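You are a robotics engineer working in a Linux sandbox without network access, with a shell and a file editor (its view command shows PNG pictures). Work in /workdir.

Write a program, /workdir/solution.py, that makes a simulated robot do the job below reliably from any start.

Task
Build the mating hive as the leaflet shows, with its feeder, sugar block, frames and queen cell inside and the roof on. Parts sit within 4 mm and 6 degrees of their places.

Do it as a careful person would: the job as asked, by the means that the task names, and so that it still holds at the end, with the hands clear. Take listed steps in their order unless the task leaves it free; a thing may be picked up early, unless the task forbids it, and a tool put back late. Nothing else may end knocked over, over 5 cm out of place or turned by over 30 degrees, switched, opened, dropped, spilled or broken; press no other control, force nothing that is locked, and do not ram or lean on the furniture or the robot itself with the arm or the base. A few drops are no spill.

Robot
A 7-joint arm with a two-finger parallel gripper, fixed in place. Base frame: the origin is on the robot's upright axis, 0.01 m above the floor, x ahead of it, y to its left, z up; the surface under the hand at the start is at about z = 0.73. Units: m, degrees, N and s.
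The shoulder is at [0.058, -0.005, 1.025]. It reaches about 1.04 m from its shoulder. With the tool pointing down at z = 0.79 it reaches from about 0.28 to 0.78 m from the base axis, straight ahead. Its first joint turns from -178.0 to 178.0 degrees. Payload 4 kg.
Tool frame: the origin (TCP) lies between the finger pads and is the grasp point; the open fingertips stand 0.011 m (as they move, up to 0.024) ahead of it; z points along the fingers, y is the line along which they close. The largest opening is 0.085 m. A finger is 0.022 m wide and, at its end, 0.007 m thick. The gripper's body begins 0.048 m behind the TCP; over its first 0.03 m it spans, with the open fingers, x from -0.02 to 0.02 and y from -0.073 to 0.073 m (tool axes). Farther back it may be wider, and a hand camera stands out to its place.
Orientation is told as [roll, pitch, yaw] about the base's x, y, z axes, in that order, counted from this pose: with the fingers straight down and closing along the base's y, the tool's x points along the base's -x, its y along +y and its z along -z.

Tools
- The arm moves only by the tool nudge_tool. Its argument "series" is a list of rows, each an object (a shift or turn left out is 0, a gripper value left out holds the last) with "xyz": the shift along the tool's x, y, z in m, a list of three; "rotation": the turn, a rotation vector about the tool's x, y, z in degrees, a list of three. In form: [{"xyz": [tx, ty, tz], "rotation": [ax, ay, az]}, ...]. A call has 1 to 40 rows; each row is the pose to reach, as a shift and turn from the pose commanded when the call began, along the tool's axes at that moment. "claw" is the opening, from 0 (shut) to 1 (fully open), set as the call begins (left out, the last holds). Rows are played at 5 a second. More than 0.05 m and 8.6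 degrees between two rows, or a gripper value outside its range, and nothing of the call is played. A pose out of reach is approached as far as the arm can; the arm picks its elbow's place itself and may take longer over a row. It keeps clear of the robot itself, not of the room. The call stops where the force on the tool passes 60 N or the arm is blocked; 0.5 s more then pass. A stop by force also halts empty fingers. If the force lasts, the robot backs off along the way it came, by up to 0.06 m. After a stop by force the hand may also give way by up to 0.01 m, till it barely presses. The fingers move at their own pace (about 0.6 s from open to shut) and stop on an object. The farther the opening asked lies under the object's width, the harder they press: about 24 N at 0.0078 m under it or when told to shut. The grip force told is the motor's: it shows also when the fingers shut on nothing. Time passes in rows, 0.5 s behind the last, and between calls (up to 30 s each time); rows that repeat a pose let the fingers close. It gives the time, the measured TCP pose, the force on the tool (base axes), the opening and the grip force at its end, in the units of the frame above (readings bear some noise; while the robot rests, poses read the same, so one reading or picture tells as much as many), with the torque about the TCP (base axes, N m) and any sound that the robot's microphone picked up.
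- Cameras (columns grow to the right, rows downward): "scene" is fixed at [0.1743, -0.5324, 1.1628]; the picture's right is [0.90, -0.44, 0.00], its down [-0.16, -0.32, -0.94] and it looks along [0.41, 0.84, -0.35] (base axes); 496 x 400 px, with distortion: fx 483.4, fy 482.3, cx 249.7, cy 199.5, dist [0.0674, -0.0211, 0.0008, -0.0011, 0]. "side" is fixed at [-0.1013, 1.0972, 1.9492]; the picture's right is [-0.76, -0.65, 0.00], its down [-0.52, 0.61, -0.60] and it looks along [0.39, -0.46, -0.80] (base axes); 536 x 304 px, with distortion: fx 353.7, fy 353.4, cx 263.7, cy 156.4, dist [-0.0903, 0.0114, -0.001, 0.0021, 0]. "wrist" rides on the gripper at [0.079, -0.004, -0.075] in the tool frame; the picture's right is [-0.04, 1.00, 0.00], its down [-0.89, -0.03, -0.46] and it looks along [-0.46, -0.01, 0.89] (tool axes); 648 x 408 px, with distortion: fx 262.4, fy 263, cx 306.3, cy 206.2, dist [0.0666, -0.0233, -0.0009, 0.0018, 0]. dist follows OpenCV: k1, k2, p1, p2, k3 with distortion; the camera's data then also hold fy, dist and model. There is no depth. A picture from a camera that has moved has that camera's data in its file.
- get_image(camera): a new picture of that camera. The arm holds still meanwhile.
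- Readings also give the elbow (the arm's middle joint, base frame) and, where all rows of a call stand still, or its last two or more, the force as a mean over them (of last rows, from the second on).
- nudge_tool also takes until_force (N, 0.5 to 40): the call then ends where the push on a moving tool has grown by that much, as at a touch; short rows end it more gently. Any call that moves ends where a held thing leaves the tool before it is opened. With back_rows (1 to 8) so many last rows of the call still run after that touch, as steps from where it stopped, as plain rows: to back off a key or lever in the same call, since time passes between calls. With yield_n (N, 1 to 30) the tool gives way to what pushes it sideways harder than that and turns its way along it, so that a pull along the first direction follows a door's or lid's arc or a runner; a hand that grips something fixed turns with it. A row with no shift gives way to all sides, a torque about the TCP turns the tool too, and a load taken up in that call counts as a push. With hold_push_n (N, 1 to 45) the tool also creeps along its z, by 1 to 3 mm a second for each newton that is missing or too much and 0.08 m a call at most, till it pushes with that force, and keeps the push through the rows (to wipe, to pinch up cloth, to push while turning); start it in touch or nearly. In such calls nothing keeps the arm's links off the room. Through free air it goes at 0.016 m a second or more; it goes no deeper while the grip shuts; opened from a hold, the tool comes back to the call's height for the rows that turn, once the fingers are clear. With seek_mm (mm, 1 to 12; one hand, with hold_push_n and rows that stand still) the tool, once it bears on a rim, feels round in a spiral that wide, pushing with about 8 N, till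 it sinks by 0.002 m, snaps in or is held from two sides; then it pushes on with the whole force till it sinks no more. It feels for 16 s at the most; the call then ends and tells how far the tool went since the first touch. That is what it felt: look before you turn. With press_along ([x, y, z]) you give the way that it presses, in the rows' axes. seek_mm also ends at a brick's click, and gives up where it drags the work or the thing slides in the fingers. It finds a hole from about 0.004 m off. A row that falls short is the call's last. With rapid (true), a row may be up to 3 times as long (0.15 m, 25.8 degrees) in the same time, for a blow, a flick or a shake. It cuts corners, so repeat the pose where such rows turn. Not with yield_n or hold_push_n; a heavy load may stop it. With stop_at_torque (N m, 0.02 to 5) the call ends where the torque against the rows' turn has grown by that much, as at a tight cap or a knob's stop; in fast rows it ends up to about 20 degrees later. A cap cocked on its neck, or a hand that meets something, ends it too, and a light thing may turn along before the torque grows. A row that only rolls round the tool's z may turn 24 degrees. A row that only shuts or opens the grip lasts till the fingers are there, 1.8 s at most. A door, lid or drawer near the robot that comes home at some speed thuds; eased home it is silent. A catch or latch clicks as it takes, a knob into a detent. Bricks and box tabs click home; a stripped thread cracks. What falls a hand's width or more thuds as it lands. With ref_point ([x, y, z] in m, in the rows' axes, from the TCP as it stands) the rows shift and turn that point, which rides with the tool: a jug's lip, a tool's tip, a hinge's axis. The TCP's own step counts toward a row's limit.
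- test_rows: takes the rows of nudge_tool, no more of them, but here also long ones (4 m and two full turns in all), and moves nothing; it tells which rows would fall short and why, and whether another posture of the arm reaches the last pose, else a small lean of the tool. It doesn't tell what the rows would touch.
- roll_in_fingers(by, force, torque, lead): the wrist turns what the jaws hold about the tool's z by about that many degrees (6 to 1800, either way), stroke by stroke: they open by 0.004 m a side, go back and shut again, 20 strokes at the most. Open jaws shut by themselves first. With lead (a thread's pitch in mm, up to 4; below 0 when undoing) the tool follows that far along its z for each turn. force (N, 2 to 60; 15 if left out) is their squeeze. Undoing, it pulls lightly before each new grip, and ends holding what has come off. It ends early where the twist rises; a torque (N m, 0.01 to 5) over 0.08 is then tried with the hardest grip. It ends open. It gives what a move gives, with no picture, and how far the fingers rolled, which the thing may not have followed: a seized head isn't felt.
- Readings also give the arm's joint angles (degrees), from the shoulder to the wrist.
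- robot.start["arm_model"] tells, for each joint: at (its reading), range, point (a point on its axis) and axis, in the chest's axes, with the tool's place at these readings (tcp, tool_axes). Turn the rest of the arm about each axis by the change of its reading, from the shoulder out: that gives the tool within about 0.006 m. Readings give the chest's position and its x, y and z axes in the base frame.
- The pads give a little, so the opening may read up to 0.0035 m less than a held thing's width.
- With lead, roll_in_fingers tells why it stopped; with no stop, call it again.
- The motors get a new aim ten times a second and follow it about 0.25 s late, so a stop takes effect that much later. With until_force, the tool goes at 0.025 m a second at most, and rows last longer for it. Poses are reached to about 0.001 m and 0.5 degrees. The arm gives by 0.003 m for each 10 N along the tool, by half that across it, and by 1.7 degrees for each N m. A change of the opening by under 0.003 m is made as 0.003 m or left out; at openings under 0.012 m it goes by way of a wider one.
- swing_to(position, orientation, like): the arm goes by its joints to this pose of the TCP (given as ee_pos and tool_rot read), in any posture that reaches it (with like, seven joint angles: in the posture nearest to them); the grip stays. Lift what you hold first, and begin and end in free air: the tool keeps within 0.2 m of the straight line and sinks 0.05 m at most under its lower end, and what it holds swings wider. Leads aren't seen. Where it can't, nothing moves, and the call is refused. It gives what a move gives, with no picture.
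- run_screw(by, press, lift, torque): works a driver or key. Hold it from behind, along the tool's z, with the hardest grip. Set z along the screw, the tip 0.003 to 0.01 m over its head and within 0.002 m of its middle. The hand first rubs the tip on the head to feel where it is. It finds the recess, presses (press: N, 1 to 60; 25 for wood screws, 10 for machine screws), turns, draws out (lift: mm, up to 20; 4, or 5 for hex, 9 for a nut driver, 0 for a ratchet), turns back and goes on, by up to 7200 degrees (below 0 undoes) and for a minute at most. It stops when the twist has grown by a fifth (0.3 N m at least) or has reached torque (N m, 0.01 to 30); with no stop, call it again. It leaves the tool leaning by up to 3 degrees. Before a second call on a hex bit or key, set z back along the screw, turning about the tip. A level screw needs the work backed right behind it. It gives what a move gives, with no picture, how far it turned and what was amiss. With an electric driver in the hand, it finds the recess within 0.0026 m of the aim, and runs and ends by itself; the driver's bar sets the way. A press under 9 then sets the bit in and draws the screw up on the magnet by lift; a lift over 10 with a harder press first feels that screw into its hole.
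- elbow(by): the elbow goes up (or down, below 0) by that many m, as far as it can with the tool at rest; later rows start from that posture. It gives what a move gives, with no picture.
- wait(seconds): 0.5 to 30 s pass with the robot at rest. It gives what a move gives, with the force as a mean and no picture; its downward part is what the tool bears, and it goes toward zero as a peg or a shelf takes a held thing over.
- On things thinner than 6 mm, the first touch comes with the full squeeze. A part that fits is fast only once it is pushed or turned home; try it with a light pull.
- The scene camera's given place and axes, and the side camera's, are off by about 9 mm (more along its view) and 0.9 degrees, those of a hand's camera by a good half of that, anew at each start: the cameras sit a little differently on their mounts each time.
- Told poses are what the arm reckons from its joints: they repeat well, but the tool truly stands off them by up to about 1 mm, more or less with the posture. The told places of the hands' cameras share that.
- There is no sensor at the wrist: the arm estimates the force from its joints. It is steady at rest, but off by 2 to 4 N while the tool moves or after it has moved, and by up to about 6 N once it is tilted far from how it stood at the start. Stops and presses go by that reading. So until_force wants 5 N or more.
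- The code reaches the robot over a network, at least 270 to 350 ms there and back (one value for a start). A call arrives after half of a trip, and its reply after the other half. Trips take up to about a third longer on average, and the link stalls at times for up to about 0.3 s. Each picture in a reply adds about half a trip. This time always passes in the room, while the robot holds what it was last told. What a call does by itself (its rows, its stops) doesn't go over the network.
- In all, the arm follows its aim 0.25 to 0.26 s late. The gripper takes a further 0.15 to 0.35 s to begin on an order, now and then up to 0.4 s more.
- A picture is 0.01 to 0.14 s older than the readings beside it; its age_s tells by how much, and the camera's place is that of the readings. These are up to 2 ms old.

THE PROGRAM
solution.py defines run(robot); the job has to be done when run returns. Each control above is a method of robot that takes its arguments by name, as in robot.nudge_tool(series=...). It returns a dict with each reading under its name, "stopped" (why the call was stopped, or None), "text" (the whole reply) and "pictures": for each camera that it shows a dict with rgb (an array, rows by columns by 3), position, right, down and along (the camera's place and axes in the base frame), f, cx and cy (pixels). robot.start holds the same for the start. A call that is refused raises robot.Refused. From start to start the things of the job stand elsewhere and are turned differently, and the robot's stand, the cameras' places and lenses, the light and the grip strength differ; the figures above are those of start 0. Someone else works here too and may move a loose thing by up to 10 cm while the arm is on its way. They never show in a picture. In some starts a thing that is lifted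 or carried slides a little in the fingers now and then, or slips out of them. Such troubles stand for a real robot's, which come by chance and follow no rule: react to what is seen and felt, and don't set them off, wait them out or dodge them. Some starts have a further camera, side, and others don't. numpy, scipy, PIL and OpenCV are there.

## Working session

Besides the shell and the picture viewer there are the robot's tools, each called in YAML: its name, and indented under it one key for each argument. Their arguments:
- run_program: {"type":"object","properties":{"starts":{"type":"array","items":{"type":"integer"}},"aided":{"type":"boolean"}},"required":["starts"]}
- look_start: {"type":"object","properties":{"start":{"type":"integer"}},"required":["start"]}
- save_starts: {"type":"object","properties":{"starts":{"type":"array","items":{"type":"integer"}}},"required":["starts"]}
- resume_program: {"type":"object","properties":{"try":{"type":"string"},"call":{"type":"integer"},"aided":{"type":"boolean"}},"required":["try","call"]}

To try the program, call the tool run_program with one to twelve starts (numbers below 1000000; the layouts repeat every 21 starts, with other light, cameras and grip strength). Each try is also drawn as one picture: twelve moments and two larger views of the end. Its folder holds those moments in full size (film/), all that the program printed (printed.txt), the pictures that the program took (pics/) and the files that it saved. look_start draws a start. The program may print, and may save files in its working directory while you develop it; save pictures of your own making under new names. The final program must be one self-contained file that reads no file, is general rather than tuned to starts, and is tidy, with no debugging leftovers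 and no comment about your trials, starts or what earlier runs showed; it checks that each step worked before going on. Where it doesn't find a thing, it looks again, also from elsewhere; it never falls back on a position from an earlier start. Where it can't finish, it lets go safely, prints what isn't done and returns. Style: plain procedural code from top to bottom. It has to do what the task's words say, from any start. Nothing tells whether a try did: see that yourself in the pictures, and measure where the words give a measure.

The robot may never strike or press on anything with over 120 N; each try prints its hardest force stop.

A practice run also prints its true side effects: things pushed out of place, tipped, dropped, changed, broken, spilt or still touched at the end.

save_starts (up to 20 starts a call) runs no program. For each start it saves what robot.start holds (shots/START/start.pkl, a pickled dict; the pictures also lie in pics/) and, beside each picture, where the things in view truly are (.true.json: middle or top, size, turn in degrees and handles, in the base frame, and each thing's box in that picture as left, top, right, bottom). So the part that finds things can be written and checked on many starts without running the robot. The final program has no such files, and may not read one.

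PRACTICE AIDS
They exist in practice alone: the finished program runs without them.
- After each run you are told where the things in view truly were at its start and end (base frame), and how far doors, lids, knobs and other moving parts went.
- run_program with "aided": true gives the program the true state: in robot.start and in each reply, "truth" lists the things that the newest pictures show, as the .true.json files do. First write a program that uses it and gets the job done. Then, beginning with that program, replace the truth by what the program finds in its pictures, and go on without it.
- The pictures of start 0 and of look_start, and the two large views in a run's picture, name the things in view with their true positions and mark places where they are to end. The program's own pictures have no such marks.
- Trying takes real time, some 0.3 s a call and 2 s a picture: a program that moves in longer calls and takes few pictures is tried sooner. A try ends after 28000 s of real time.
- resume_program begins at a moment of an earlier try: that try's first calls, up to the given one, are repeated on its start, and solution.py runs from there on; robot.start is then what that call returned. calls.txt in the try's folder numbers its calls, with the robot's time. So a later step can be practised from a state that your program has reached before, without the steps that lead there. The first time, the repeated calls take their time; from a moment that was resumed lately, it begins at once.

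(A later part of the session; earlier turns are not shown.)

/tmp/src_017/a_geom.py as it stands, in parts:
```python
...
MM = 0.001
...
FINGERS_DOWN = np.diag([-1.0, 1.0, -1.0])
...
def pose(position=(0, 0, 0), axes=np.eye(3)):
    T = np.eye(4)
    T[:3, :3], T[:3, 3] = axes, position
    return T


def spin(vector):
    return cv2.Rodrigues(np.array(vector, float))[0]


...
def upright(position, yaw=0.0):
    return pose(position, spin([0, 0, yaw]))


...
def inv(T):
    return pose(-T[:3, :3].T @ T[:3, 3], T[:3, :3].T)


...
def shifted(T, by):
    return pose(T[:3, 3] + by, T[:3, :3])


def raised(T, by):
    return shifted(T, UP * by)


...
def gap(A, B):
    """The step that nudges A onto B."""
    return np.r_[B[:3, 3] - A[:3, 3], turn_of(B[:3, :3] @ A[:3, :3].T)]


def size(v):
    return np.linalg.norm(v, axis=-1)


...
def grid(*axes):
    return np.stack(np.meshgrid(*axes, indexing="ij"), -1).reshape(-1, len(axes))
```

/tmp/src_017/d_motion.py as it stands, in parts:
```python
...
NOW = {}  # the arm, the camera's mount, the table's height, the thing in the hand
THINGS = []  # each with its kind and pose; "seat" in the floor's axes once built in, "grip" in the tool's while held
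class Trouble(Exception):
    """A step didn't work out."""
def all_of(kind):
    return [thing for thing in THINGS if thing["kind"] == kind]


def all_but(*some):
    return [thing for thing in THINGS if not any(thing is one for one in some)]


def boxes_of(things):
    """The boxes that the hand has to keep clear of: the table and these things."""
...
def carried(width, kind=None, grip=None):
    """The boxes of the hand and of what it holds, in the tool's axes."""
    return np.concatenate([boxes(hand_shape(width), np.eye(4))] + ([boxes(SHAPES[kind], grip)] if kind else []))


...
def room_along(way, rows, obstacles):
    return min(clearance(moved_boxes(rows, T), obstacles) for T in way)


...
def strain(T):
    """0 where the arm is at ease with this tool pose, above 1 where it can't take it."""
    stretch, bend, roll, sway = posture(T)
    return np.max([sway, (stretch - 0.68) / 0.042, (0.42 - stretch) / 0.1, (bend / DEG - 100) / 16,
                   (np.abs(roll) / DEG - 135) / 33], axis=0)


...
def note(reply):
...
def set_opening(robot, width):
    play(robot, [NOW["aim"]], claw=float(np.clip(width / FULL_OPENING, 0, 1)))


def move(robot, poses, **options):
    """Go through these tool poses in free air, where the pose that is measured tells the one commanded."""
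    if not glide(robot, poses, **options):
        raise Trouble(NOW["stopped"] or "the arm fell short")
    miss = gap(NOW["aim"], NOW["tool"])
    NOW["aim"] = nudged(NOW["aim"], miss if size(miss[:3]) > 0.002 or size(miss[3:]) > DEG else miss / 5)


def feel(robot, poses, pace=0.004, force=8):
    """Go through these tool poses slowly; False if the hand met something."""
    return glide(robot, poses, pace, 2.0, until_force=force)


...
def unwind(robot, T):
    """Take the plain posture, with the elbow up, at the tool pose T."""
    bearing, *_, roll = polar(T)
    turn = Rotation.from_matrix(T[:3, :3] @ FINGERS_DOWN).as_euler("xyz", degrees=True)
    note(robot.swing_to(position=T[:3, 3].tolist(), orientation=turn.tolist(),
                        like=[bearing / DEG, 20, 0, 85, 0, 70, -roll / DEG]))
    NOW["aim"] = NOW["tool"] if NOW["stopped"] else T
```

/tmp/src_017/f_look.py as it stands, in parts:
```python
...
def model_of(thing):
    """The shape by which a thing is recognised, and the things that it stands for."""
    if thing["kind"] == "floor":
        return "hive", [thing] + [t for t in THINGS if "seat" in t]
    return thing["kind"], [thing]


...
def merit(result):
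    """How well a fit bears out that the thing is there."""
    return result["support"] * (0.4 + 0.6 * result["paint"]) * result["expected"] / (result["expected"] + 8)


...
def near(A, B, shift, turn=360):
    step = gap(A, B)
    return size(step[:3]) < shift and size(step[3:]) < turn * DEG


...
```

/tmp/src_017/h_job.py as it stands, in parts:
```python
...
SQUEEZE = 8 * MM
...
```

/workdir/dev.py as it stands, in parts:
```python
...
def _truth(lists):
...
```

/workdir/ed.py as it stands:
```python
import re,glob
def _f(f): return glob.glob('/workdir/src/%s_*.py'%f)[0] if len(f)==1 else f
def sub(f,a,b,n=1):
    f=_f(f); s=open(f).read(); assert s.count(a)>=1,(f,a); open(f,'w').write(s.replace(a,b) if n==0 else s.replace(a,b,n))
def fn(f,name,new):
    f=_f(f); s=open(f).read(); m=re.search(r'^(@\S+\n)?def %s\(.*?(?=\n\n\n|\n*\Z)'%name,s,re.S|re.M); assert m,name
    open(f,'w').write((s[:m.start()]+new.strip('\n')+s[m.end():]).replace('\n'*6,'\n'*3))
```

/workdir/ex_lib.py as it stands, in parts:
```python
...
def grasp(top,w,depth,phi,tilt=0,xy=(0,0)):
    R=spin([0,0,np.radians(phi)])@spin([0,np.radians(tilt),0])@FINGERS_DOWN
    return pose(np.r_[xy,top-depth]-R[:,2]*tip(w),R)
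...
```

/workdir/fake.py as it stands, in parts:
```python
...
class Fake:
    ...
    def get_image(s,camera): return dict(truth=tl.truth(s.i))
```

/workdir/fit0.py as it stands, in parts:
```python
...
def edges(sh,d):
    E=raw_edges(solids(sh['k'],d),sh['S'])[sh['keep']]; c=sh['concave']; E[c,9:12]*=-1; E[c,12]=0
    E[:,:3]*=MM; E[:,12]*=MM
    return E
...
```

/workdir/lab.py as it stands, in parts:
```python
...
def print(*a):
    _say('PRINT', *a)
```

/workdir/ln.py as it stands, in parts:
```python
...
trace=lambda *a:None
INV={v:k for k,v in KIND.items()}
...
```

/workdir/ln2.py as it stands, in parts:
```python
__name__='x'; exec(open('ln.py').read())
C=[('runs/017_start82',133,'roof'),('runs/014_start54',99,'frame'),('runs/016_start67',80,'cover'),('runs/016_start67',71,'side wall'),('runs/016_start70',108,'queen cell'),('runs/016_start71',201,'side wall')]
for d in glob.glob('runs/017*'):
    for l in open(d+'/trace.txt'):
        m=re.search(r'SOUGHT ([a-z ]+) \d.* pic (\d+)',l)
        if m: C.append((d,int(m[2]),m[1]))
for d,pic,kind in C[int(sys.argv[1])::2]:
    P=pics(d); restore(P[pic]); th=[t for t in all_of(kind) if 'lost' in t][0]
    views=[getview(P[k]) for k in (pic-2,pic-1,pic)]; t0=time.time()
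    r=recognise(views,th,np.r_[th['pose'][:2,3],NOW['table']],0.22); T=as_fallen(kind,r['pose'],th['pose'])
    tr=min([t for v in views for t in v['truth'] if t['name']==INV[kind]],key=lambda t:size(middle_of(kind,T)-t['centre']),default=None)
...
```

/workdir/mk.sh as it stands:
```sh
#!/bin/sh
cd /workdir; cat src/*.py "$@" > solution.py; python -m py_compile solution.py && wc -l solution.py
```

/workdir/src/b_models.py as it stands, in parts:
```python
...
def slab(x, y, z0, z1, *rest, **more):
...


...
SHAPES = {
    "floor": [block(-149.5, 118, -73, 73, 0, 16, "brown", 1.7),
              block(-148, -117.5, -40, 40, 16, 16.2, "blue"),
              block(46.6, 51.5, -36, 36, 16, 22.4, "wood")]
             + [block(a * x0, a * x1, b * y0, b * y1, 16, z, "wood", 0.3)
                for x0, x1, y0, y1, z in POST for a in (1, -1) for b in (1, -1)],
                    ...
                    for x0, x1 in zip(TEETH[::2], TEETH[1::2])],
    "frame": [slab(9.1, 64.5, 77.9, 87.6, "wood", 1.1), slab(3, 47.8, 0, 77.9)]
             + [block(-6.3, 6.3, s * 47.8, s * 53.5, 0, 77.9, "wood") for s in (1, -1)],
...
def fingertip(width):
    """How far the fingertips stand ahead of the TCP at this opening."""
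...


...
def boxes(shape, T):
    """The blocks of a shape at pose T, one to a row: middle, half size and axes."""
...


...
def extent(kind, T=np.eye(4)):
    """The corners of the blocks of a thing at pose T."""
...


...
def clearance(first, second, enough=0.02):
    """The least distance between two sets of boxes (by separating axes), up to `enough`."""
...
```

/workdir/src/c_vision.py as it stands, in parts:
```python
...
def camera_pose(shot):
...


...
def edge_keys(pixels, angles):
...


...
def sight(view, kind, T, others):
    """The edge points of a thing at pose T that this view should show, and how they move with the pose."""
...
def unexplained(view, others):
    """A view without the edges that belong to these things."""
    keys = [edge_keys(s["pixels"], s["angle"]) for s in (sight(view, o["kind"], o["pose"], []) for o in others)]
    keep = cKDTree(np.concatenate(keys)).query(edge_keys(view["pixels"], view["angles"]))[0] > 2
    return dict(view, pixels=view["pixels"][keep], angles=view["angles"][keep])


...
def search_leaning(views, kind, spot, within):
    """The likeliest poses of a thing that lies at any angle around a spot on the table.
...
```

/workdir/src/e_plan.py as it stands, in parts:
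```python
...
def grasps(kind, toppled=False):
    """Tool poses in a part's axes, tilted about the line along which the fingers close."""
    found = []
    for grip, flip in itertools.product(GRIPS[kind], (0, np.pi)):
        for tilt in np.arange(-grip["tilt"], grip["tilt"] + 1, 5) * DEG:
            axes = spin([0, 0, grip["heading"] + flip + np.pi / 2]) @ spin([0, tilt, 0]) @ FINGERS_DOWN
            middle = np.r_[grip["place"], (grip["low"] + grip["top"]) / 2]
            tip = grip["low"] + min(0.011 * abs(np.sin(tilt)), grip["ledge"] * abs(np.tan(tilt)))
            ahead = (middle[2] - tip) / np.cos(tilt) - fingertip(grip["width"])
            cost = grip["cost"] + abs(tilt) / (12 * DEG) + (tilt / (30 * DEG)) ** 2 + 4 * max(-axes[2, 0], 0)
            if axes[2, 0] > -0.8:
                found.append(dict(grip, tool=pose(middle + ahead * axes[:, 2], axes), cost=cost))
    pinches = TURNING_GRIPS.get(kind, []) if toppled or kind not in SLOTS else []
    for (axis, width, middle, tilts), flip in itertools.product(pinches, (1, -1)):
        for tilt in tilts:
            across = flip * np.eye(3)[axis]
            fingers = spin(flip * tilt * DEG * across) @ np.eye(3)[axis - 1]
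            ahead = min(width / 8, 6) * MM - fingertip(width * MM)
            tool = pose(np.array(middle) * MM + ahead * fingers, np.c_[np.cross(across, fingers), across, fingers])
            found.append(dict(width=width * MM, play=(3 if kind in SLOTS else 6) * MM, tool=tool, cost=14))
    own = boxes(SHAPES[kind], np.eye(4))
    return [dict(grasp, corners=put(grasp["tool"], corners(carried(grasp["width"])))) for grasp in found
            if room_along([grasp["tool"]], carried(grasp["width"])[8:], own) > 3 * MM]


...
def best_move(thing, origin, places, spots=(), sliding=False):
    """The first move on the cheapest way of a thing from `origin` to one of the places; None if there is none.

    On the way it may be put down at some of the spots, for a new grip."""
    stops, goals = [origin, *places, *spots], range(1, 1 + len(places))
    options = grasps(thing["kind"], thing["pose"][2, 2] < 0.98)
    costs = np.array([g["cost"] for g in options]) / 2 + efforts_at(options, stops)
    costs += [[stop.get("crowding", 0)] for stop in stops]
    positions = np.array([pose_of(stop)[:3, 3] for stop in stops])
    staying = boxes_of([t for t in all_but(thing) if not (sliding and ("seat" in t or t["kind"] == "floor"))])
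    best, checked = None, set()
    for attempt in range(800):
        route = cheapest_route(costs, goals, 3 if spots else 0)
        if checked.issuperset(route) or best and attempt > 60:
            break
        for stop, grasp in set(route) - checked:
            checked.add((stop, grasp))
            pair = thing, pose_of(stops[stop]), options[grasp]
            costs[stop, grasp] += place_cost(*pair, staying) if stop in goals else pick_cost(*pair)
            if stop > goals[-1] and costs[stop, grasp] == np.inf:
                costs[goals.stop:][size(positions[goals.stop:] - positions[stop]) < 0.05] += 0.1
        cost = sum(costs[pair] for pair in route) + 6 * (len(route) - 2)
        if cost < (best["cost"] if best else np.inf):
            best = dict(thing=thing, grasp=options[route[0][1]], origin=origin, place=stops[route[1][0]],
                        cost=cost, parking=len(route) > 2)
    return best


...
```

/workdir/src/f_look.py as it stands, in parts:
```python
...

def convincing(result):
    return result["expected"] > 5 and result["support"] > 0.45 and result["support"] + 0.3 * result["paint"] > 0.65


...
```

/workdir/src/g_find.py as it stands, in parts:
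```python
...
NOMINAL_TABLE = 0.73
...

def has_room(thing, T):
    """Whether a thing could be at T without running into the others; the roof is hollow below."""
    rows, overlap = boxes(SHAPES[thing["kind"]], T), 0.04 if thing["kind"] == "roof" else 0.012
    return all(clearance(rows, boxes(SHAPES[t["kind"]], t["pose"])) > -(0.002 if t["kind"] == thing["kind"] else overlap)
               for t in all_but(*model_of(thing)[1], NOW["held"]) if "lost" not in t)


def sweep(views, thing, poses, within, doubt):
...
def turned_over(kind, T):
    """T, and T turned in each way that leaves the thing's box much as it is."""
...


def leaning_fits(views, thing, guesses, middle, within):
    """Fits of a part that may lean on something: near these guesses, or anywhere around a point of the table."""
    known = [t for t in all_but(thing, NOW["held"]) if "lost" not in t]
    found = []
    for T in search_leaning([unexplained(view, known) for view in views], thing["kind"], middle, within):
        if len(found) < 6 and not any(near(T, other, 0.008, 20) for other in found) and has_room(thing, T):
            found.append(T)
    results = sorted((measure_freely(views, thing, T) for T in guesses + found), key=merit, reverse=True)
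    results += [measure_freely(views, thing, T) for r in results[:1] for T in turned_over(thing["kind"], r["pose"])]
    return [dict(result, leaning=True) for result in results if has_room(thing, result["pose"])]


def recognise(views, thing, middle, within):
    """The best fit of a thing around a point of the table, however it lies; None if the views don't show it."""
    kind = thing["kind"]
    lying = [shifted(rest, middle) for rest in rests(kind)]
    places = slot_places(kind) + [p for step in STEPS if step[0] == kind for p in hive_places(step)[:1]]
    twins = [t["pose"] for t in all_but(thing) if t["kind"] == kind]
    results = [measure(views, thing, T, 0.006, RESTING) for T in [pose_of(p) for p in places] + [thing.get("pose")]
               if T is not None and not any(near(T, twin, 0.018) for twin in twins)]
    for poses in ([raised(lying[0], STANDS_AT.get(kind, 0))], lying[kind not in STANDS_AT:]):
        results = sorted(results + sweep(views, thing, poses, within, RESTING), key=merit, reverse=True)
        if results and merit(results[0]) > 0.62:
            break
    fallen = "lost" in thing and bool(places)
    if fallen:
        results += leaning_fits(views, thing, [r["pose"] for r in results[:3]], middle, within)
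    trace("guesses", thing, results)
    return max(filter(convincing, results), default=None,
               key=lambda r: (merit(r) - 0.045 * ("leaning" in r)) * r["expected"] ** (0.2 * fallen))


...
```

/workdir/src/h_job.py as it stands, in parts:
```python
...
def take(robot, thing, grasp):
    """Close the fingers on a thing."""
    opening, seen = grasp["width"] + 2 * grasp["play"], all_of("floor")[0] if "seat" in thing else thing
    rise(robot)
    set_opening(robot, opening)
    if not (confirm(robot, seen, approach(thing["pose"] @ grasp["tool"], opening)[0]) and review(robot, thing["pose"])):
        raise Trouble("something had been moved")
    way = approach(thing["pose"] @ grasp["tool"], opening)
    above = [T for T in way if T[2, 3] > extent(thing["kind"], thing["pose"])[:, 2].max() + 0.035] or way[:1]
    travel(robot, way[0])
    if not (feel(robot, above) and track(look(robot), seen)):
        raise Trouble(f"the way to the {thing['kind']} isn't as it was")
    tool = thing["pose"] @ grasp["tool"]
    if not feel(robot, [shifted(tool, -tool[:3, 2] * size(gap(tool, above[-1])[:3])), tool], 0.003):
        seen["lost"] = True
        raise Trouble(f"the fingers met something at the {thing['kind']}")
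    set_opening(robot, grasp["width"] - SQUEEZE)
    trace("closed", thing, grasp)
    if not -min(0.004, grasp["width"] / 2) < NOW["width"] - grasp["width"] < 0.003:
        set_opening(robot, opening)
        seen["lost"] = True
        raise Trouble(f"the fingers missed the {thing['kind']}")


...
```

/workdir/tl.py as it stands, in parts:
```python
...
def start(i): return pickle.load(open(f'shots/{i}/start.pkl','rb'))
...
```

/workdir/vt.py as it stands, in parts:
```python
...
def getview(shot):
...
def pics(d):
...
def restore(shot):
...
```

View /workdir/v/a.png

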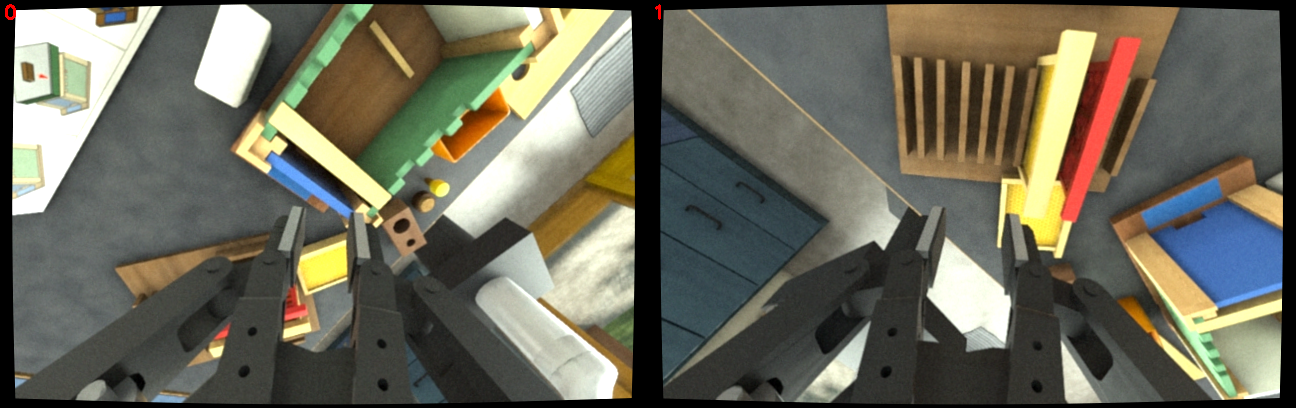

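```bash
cd /workdir && python - <<'E'
from ed import *
sub('b','''slab(3, 47.8, 0, 77.9)]''','''slab(3, 47.8, 5.7, 77.9), slab(6.3, 47.8, 0, 5.7, "wood")]''')
sub('e','''    pinches = TURNING''','''    found += [dict(grasp, play=2.5 * MM, cost=grasp["cost"] + 5) for grasp in found if grasp["play"] > 5 * MM]
    pinches = TURNING''')
sub('e','''    costs += [[stop.get("crowding", 0)] for stop in stops]
''','''    costs += [[stop.get("crowding", 0)] for stop in stops]
    costs[0] += [4 * thing.get("failed", []).count((g["width"], g["play"])) for g in options]
''')
sub('h','''    if not feel(robot, [shifted(tool, -tool[:3, 2] * size(gap(tool, above[-1])[:3])), tool], 0.003):
        seen["lost"] = True
        raise Trouble(f"the fingers met something at the {thing['kind']}")
    set_opening(robot, grasp["width"] - SQUEEZE)
    trace("closed", thing, grasp)
    if not -min(0.004, grasp["width"] / 2) < NOW["width"] - grasp["width"] < 0.003:
        set_opening(robot, opening)
        seen["lost"] = True
        raise Trouble(f"the fingers missed the {thing['kind']}")
''','''    if feel(robot, [shifted(tool, -tool[:3, 2] * size(gap(tool, above[-1])[:3])), tool], 0.003):
        set_opening(robot, grasp["width"] - SQUEEZE)
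        trace("closed", thing, grasp)
        if -min(0.004, grasp["width"] / 2) < NOW["width"] - grasp["width"] < 0.003:
            return
        set_opening(robot, opening)
    move(robot, [above[-1]], pace=0.008)
    seen["lost"] = True
    thing.setdefault("failed", []).append((grasp["width"], grasp["play"]))
    raise Trouble(f"the fingers didn't get hold of the {thing['kind']}")
''')
E
cat > ln3.py <<'E'
__name__='x'; exec(open('ln.py').read())
for a in sys.argv[1:]:
    d,pic,kind=a.split(':'); d=glob.glob('runs/*_start'+d)[-1]; pic=int(pic)
    P=pics(d); restore(P[pic]); th=[t for t in all_of(kind) if 'lost' in t][0]
    views=[getview(P[k]) for k in (pic-2,pic-1,pic)]; t0=time.time(); TR=[t for v in views for t in v['truth'] if t['name']==INV[kind]]
    _mf=measure_freely; ALL=[]
    def measure_freely(*a): ALL.append(_mf(*a)); return ALL[-1]
    r=recognise(views,th,np.r_[th['pose'][:2,3],NOW['table']],0.22); measure_freely=_mf
    def d_(r):
        T=r['pose']; c=extent(kind,T); c=(c.max(0)+c.min(0))/2; tr=min(TR,key=lambda t:size(c-t['centre']))
        return '%.2f/%d t%.0f/%d e%.0f%s'%(merit(r),r['expected'],np.degrees(np.arccos(min(1,T[2,2]))),tr['tilt'],1e3*size(c-tr['centre']),'' if has_room(th,T) else ' NOROOM')
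    print(a,r and d_(r),'||',' | '.join(d_(x) for x in sorted(ALL,key=merit)[::-1][:6]),flush=True)
E
python ln3.py "94:47:side wall" 97:83:frame "90:25:entrance wall" 87:52:frame 99:73:frame 54:99:frame; grep -A3 "139 .*DROP" runs/018_start94/trace.txt | cut -c1-150
```

```text
94:47:side wall None || 0.91/298 t69/69 e1 NOROOM | 0.91/298 t69/69 e1 NOROOM | 0.71/293 t69/69 e1 NOROOM | 0.67/299 t111/69 e1 NOROOM | 0.66/299 t111/69 e1 NOROOM | 0.26/137 t89/69 e61
97:83:frame 0.79/100 t95/0 e274 || 0.82/79 t85/0 e280 | 0.82/79 t85/0 e280 | 0.82/79 t85/0 e280 | 0.82/79 t85/0 e280 | 0.79/100 t95/0 e274 | 0.79/100 t95/0 e274
90:25:entrance wall 0.44/148 t85/29 e23 || 0.44/148 t85/29 e23 | 0.44/147 t95/29 e23 | 0.44/147 t96/29 e24 NOROOM | 0.44/148 t85/29 e23 | 0.44/149 t175/29 e23 | 0.44/149 t175/29 e23
87:52:frame 0.84/260 t77/77 e6 || 0.84/260 t77/77 e6 | 0.84/260 t77/77 e6 | 0.84/260 t77/77 e6 | 0.60/268 t106/77 e5 | 0.60/268 t106/77 e5 | 0.60/268 t106/77 e5
99:73:frame 0.75/322 t40/40 e6 || 0.75/322 t40/40 e6 | 0.75/322 t40/40 e6 | 0.75/322 t40/40 e6 | 0.75/322 t40/40 e6 | 0.75/322 t40/40 e6 | 0.46/46 t94/86 e194 NOROOM
54:99:frame 0.57/289 t14/20 e7 || 0.57/289 t14/20 e7 | 0.57/290 t14/20 e7 | 0.42/207 t92/20 e52 | 0.42/207 t92/20 e52 | 0.36/189 t158/20 e22 | 0.34/302 t12/20 e4
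 139  470.9 PRINT side wall: LAB DROP; trying again
 148  489.6  guesses side wall 0.23 0.22L 0.22 0.21L 0.19
 158  522.8  guesses side wall 0.72L 0.69 0.50L 0.44 0.19L
 158  522.8 SOUGHT side wall 0.76/116/0.95 [  70.1 -472.3   -6.6  -48.4   93.6 -123.2] tilt 90  true [(array([-178.6,  521.1,   54.2]), 69), (array([-
```

```bash
cd /workdir && python - <<'E'
from ed import *
fn('g','has_room','''
def has_room(thing, T):
    """Whether a thing could be at T without running into the others."""
    rows = boxes(SHAPES[thing["kind"]], T)
    return all(clearance(rows, boxes(SHAPES[t["kind"]], t["pose"])) > (-0.002 if t["kind"] == thing["kind"] else -0.012)
               for t in all_but(*model_of(thing)[1], NOW["held"]) if "lost" not in t)
''')
fn('g','leaning_fits','''
def leaning_fits(views, thing, middle, within):
    """Fits of a part that may lean on something, around a point of the table."""
    known, found = [t for t in all_but(NOW["held"]) if "lost" not in t], []
    views = [unexplained(view, known) for view in views]
    for T in search_leaning(views, thing["kind"], middle, within):
        if not any(near(T, other, 0.008, 20) for other in found):
            found.append(T)
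    best = max((measure_freely(views, thing, T) for T in found[:8]), key=evidence)
    return [measure_freely(views, thing, T) for T in turned_over(thing["kind"], best["pose"])]
''')
sub('g','''    fallen = "lost" in thing and bool(places)
    if fallen:
        results += leaning_fits(views, thing, [r["pose"] for r in results[:3]], middle, within)
    trace("guesses", thing, results)
    return max(filter(convincing, results), default=None,
               key=lambda r: (merit(r) - 0.045 * ("leaning" in r)) * r["expected"] ** (0.2 * fallen))
''','''    if "lost" not in thing or not places:
        trace("guesses", thing, results)
        return max(filter(convincing, results), key=merit, default=None)
    guesses = results[:3] + list(filter(convincing, leaning_fits(views, thing, middle, within)))
    results += [dict(measure_freely(views, thing, guess["pose"]), leaning=True) for guess in guesses]
    trace("guesses", thing, results)
    return max(filter(convincing, results), key=lambda r: evidence(r) * (1 - 0.06 * ("leaning" in r)), default=None)
''')
sub('f','''def convincing(result):''','''def evidence(result):
    """Like the merit, but more in favour of a fit that accounts for many edges."""
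    return merit(result) * result["expected"] ** 0.25


def convincing(result):''')
sub('c','''(sight(view, o["kind"], o["pose"], []) for o in others)]''','''(sight(view, o["kind"], o["pose"], others) for o in others)]''')
E
(timeout 560 python ln2.py 1 > /tmp/b.txt 2>&1;  python ln2.py 0 >> /tmp/b.txt 2>&1 ) & python ln3.py "94:47:side wall" 97:83:frame "90:25:entrance wall" 87:52:frame 99:73:frame 93:91:excluder "96:115:side wall" "96:25:entrance wall" 97:52:frame 97:120:cover| cut -c1-130; wait; cat /tmp/b.txt
```

```text
94:47:side wall None || 0.26/137 t89/69 e61 | 0.24/176 t71/69 e49 NOROOM | 0.19/191 t85/69 e45 NOROOM | 0.01/308 t67/69 e1 NOROOM 
97:83:frame 0.82/79 t85/0 e280 || 0.82/79 t85/0 e280 | 0.82/79 t85/0 e280 | 0.77/70 t99/114 e265 | 0.01/235 t44/0 e256 NOROOM | 0.
90:25:entrance wall None || 0.38/148 t5/29 e25 | 0.37/120 t1/29 e20 | 0.36/121 t1/29 e20 | 0.01/141 t96/29 e5 NOROOM | 0.01/141 t9
87:52:frame None || 0.34/141 t91/0 e136 | 0.34/132 t92/0 e139 NOROOM | 0.33/137 t91/0 e137 NOROOM | 0.01/257 t80/77 e7 | 0.00/263 
99:73:frame 0.46/46 t94/86 e194 NOROOM || 0.46/46 t94/86 e194 NOROOM | 0.44/34 t99/0 e216 | 0.26/89 t10/86 e201 | 0.01/88 t135/0 e
93:91:excluder 0.44/204 t90/58 e19 || 0.45/178 t97/58 e19 | 0.45/196 t81/58 e21 | 0.45/196 t81/58 e21 | 0.01/192 t130/58 e11 | 0.0
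96:115:side wall 0.49/78 t96/19 e103 NOROOM || 0.49/78 t96/19 e103 NOROOM | 0.42/81 t96/19 e98 NOROOM | 0.34/252 t3/19 e8 | 0.01/2
96:25:entrance wall None || 0.25/68 t92/2 e96 NOROOM | 0.22/158 t8/2 e56 | 0.22/158 t8/2 e61 | 0.01/152 t2/2 e4 | 0.01/151 t178/2 
97:52:frame 0.82/335 t0/0 e1 || 0.82/335 t1/0 e1 | 0.82/335 t1/0 e1 | 0.76/84 t86/0 e273 | 0.01/418 t20/0 e248 | 0.01/419 t21/0 e2
97:120:cover 0.91/529 t0/0 e2 || 0.91/530 t0/0 e2 | 0.74/529 t0/0 e2 | 0.30/44 t1/0 e414 | 0.28/385 t179/0 e15 | 0.27/384 t179/0 e
014_start54 frame 19s 0.57 True t14 (20, 4)
016_start67 side wall 17s 0.88 True t81 (80, 1)
016_start71 side wall 15s 0.68 False t0 (6, 3)
017_start78 entrance wall 14s 0.92 False t0 (0, 0)
017_start77 feeder 16s 0.89 False t90 (90, 1)
Traceback (most recent call last):
  File "/workdir/ln2.py", line 10, in <module>
    r=recognise(views,th,np.r_[th['pose'][:2,3],NOW['table']],0.22); T=as_fallen(kind,r['pose'],th['pose'])
                                                                                      ~^^^^^^^^
TypeError: 'NoneType' object is not subscriptable
```

```bash
cd /workdir && python - <<'E'
from ed import *
fn('c','unexplained','''
def unexplained(view, things):
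    """A view without the edges that belong to these things."""
    sights = [sight(view, thing["kind"], thing["pose"], things) for thing in things]
    keys = view["tree"].data
    keep = cKDTree(np.concatenate([edge_keys(s["pixels"], s["angle"]) for s in sights])).query(keys)[0] > 2
    return dict(view, pixels=view["pixels"][keep], angles=view["angles"][keep], tree=cKDTree(keys[keep]))
''')
E
(timeout 560 python ln2.py 0 > /tmp/b.txt 2>&1 ) & python ln3.py "94:47:side wall" 97:83:frame "90:25:entrance wall" 87:52:frame 99:73:frame 93:91:excluder "96:115:side wall" "96:25:entrance wall" 97:52:frame | cut -c1-130; wait; cat /tmp/b.txt; python -c "
from scipy.spatial import cKDTree; import numpy as np
print(cKDTree(np.zeros((0,4))).query(np.zeros((2,4))))"
```

```text
94:47:side wall 0.91/298 t69/69 e1 NOROOM || 0.91/298 t69/69 e1 NOROOM | 0.87/299 t70/69 e1 NOROOM | 0.87/299 t70/69 e1 NOROOM | 0
97:83:frame 0.82/79 t85/0 e280 || 0.86/58 t152/0 e255 | 0.86/58 t152/0 e255 | 0.82/79 t85/0 e280 | 0.82/79 t85/0 e280 | 0.77/70 t9
90:25:entrance wall 0.82/131 t150/29 e0 NOROOM || 0.82/131 t150/29 e0 NOROOM | 0.82/131 t150/29 e0 NOROOM | 0.82/131 t30/29 e0 NOR
87:52:frame 0.84/260 t77/77 e6 || 0.84/260 t77/77 e6 | 0.84/260 t77/77 e6 | 0.80/260 t77/77 e6 | 0.80/260 t77/77 e6 | 0.80/260 t77
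99:73:frame 0.75/322 t40/40 e6 || 0.75/322 t40/40 e6 | 0.75/322 t40/40 e6 | 0.71/322 t40/40 e6 | 0.71/322 t40/40 e6 | 0.70/322 t40
93:91:excluder 0.72/221 t58/58 e7 || 0.73/203 t58/58 e7 | 0.72/221 t58/58 e7 | 0.51/238 t54/58 e7 | 0.51/238 t54/58 e7 | 0.51/238 
96:115:side wall 0.83/263 t19/19 e0 || 0.83/263 t19/19 e0 | 0.73/263 t19/19 e0 | 0.73/263 t19/19 e0 | 0.58/276 t161/19 e1 NOROOM |
96:25:entrance wall 0.84/172 t177/2 e1 || 0.84/172 t177/2 e1 | 0.84/172 t177/2 e1 | 0.83/173 t3/2 e1 | 0.83/173 t3/2 e1 | 0.80/171
97:52:frame 0.82/335 t0/0 e1 || 0.82/335 t1/0 e1 | 0.82/335 t1/0 e1 | 0.82/335 t1/0 e1 | 0.82/335 t1/0 e1 | 0.76/84 t86/0 e273 | 0
017_start82 roof 16s 0.83 True t32 (32, 0)
016_start67 cover 15s 0.93 True t11 (10, 1)
016_start70 queen cell 12s 0.59 True t76 (77, 1)
017_start86 sugar block 16s 0.95 False t0 (0, 0)
017_start78 side wall 17s 0.90 False t0 (0, 0)
017_start77 feeder 19s 0.87 False t90 (90, 1)
(array([inf, inf]), array([0, 0]))
```

```bash
cd /workdir && python - <<'E'
from ed import *
sub('g','''    best = max((measure_freely(views, thing, T) for T in found[:8]), key=evidence)
    return [measure_freely(views, thing, T) for T in turned_over(thing["kind"], best["pose"])]''','''    best = max((measure_freely(views, thing, T) for T in found[:8]), key=evidence)
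    whole = sum(sight(view, thing["kind"], best["pose"], [])["weight"].sum() for view in views)
    return [measure_freely(views, thing, T) for T in turned_over(thing["kind"], best["pose"])
            if best["expected"] > 0.3 * whole]''')
E
cat > ct.py <<'E'


def _run(robot):
    THINGS.clear()
    NOW.update({"held": None, "eye fix": np.eye(4), "table": NOMINAL_TABLE})
    note(robot.start)
    NOW.update(aim=NOW["tool"], mount=inv(NOW["tool"]) @ camera_pose(robot.start["pictures"]["wrist"]))
    THINGS.extend(dict(kind=t['kind'], pose=t['pose']) for t in _truth([robot.start['truth']]))
    c = all_of('cover')[0]; NOW['table'] = c['pose'][2, 3]
    move(robot, [raised(NOW["aim"], 0.08)])
    opts = [c['pose'] @ pose([a * 0.1091, b * 0.0641, 0]) @ upright((0, 0, 0), np.arctan2(b, a)) @ pose([-0.024, 0, 0.0015 + fingertip(0.07)], spin([0, 0, f]) @ FINGERS_DOWN) for a, b, f in grid([1, -1], [1, -1], [0, np.pi])]
    T = min(opts, key=lambda T: strain(T) - 50 * room_along([raised(T, 0.0)], carried(0.085), boxes_of(all_but(c))[1:]))
    unwind(robot, raised(T, 0.25)); set_opening(robot, 0.085)
    move(robot, [raised(T, 0.03)], pace=0.015); feel(robot, [T])
    for w in (0.066, 0.066, 0.06, 0.06):
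        set_opening(robot, w); print(w, NOW['width'])
    move(robot, [raised(T, 0.04)], pace=0.004); print(NOW['width'])
    r = robot.get_image(camera='wrist'); print([(t['centre'], t['tilt']) for t in r['truth'] if 'cover' in t['name']])
    feel(robot, [T]); set_opening(robot, 0.085); move(robot, [raised(T, 0.1)])
E
./mk.sh dev.py ct.py
```

```text
1977 solution.py
```

run_program:
  starts: [85]
  aided: true

```text
start 85: the program ran to its end; ended at 39 s after 14 calls; force stops 0; side effects: none; picture: runs/019_start85/film.png
truly, at the start (base frame, m): hive floor middle [0.661, -0.023, 0.793], turned 46.0 degrees; notched hive wall middle [0.736, 0.261, 0.79], turned 70.0 degrees; notched hive wall middle [0.779, 0.246, 0.79], turned 70.0 degrees; entrance wall middle [0.64, 0.318, 0.79], turned 70.0 degrees; end wall middle [0.668, 0.393, 0.79], turned 70.0 degrees; comb frame middle [0.654, 0.356, 0.784], turned 70.0 degrees; comb frame middle [0.626, 0.281, 0.784], turned 70.0 degrees; comb frame middle [0.599, 0.206, 0.784], turned 70.0 degrees; queen excluder middle [0.612, 0.243, 0.784], turned 70.0 degrees; hive feeder middle [0.432, -0.117, 0.761], turned -146.0 degrees; sugar block middle [0.498, 0.153, 0.768], turned 157.0 degrees; inner cover middle [0.465, -0.305, 0.743], turned -79.0 degrees; queen cell middle [0.389, 0.097, 0.753], turned -112.0 degrees; feed hole bung middle [0.428, 0.013, 0.77], turned -57.0 degrees; hive roof middle [0.686, -0.32, 0.764], turned -178.0 degrees; plug block middle [0.429, 0.031, 0.749], turned -93.0 degrees
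truly, at the end (base frame, m): hive floor middle [0.661, -0.023, 0.793], turned 46.0 degrees; notched hive wall middle [0.736, 0.261, 0.79], turned 70.0 degrees; notched hive wall middle [0.779, 0.246, 0.79], turned 70.0 degrees; entrance wall middle [0.64, 0.318, 0.79], turned 70.0 degrees; end wall middle [0.668, 0.393, 0.79], turned 70.0 degrees; comb frame middle [0.654, 0.356, 0.784], turned 70.0 degrees; comb frame middle [0.626, 0.281, 0.784], turned 70.0 degrees; comb frame middle [0.599, 0.206, 0.784], turned 70.0 degrees; queen excluder middle [0.612, 0.243, 0.784], turned 70.0 degrees; hive feeder middle [0.432, -0.117, 0.761], turned -146.0 degrees; sugar block middle [0.498, 0.153, 0.768], turned 157.0 degrees; inner cover middle [0.467, -0.3, 0.743], turned -78.0 degrees; queen cell middle [0.389, 0.097, 0.753], turned -112.0 degrees; feed hole bung middle [0.428, 0.013, 0.77], turned -57.0 degrees; hive roof middle [0.686, -0.32, 0.764], turned -178.0 degrees; plug block middle [0.429, 0.031, 0.749], turned -93.0 degrees
0.066 0.0663
0.066 0.0663
0.06 0.0605
0.06 0.0605
0.0605
[([0.467, -0.3, 0.743], 0)]
real 17 cpu 0 pictures 1 sim 38
```

```bash
cd /workdir && ./mk.sh dev.py && cp -r src /tmp/src_020 && (python p1.py 0 1 2 3 4 5 6 7 8 9 10 > /tmp/a.txt & python p1.py 11 12 13 14 15 16 17 18 19 20; wait; cat /tmp/a.txt) | cut -c1-200
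```

```text
1958 solution.py
11 L entr 1/5* PSLIDE by floor [-15.   0.  36.] 11/40 | side 10/5* | side 0/0 PSLIDE by side wall [-60. -75. -27.] 10/15* | roof 7/40* 19s
12 L side 6/10* | cove 0/0* 2s
13 L feed 13/30* | side 8/15 | side 7/35 2s
14 L entr 7/30 | roof 5/30* 2s
15 L side 8/20* | side 8/25* | roof 16/20 Pt 2/10* 2s
16 L cove 1/5* | roof 5/30* 2s
17 L roof 2/15* 2s
18 L side 7/15* | side 8/25* 2s
19 L side 8/20* | side 9/30* | roof 3/20* 1s
20 L side 7/0 | side 18/15* Pf 0/0 | roof 6/35* 2s
0 L cove 2/0* 4s
1 L  2s
2 L  2s
3 L cove 0/0* 2s
4 L side 6/0* 3s
5 L suga 22/45 Pt 2/10 | side 8/20* | side 9/30* | cove 15/0 Pt 1/10 | roof 8/45* 4s
6 L roof 5/30* 2s
7 L side 39/30* Pf 18/0 Pf 6/15* | side 8/35 | roof 2/10* 2s
8 L feed 9/10 | side 7/15* | side 8/25* 3s
9 L feed 16/15* | side 7/10 2s
10 L side 21/5 Pf 6/10* | cove 0/0* | quee 11/10 | roof 6/40* 3s
```

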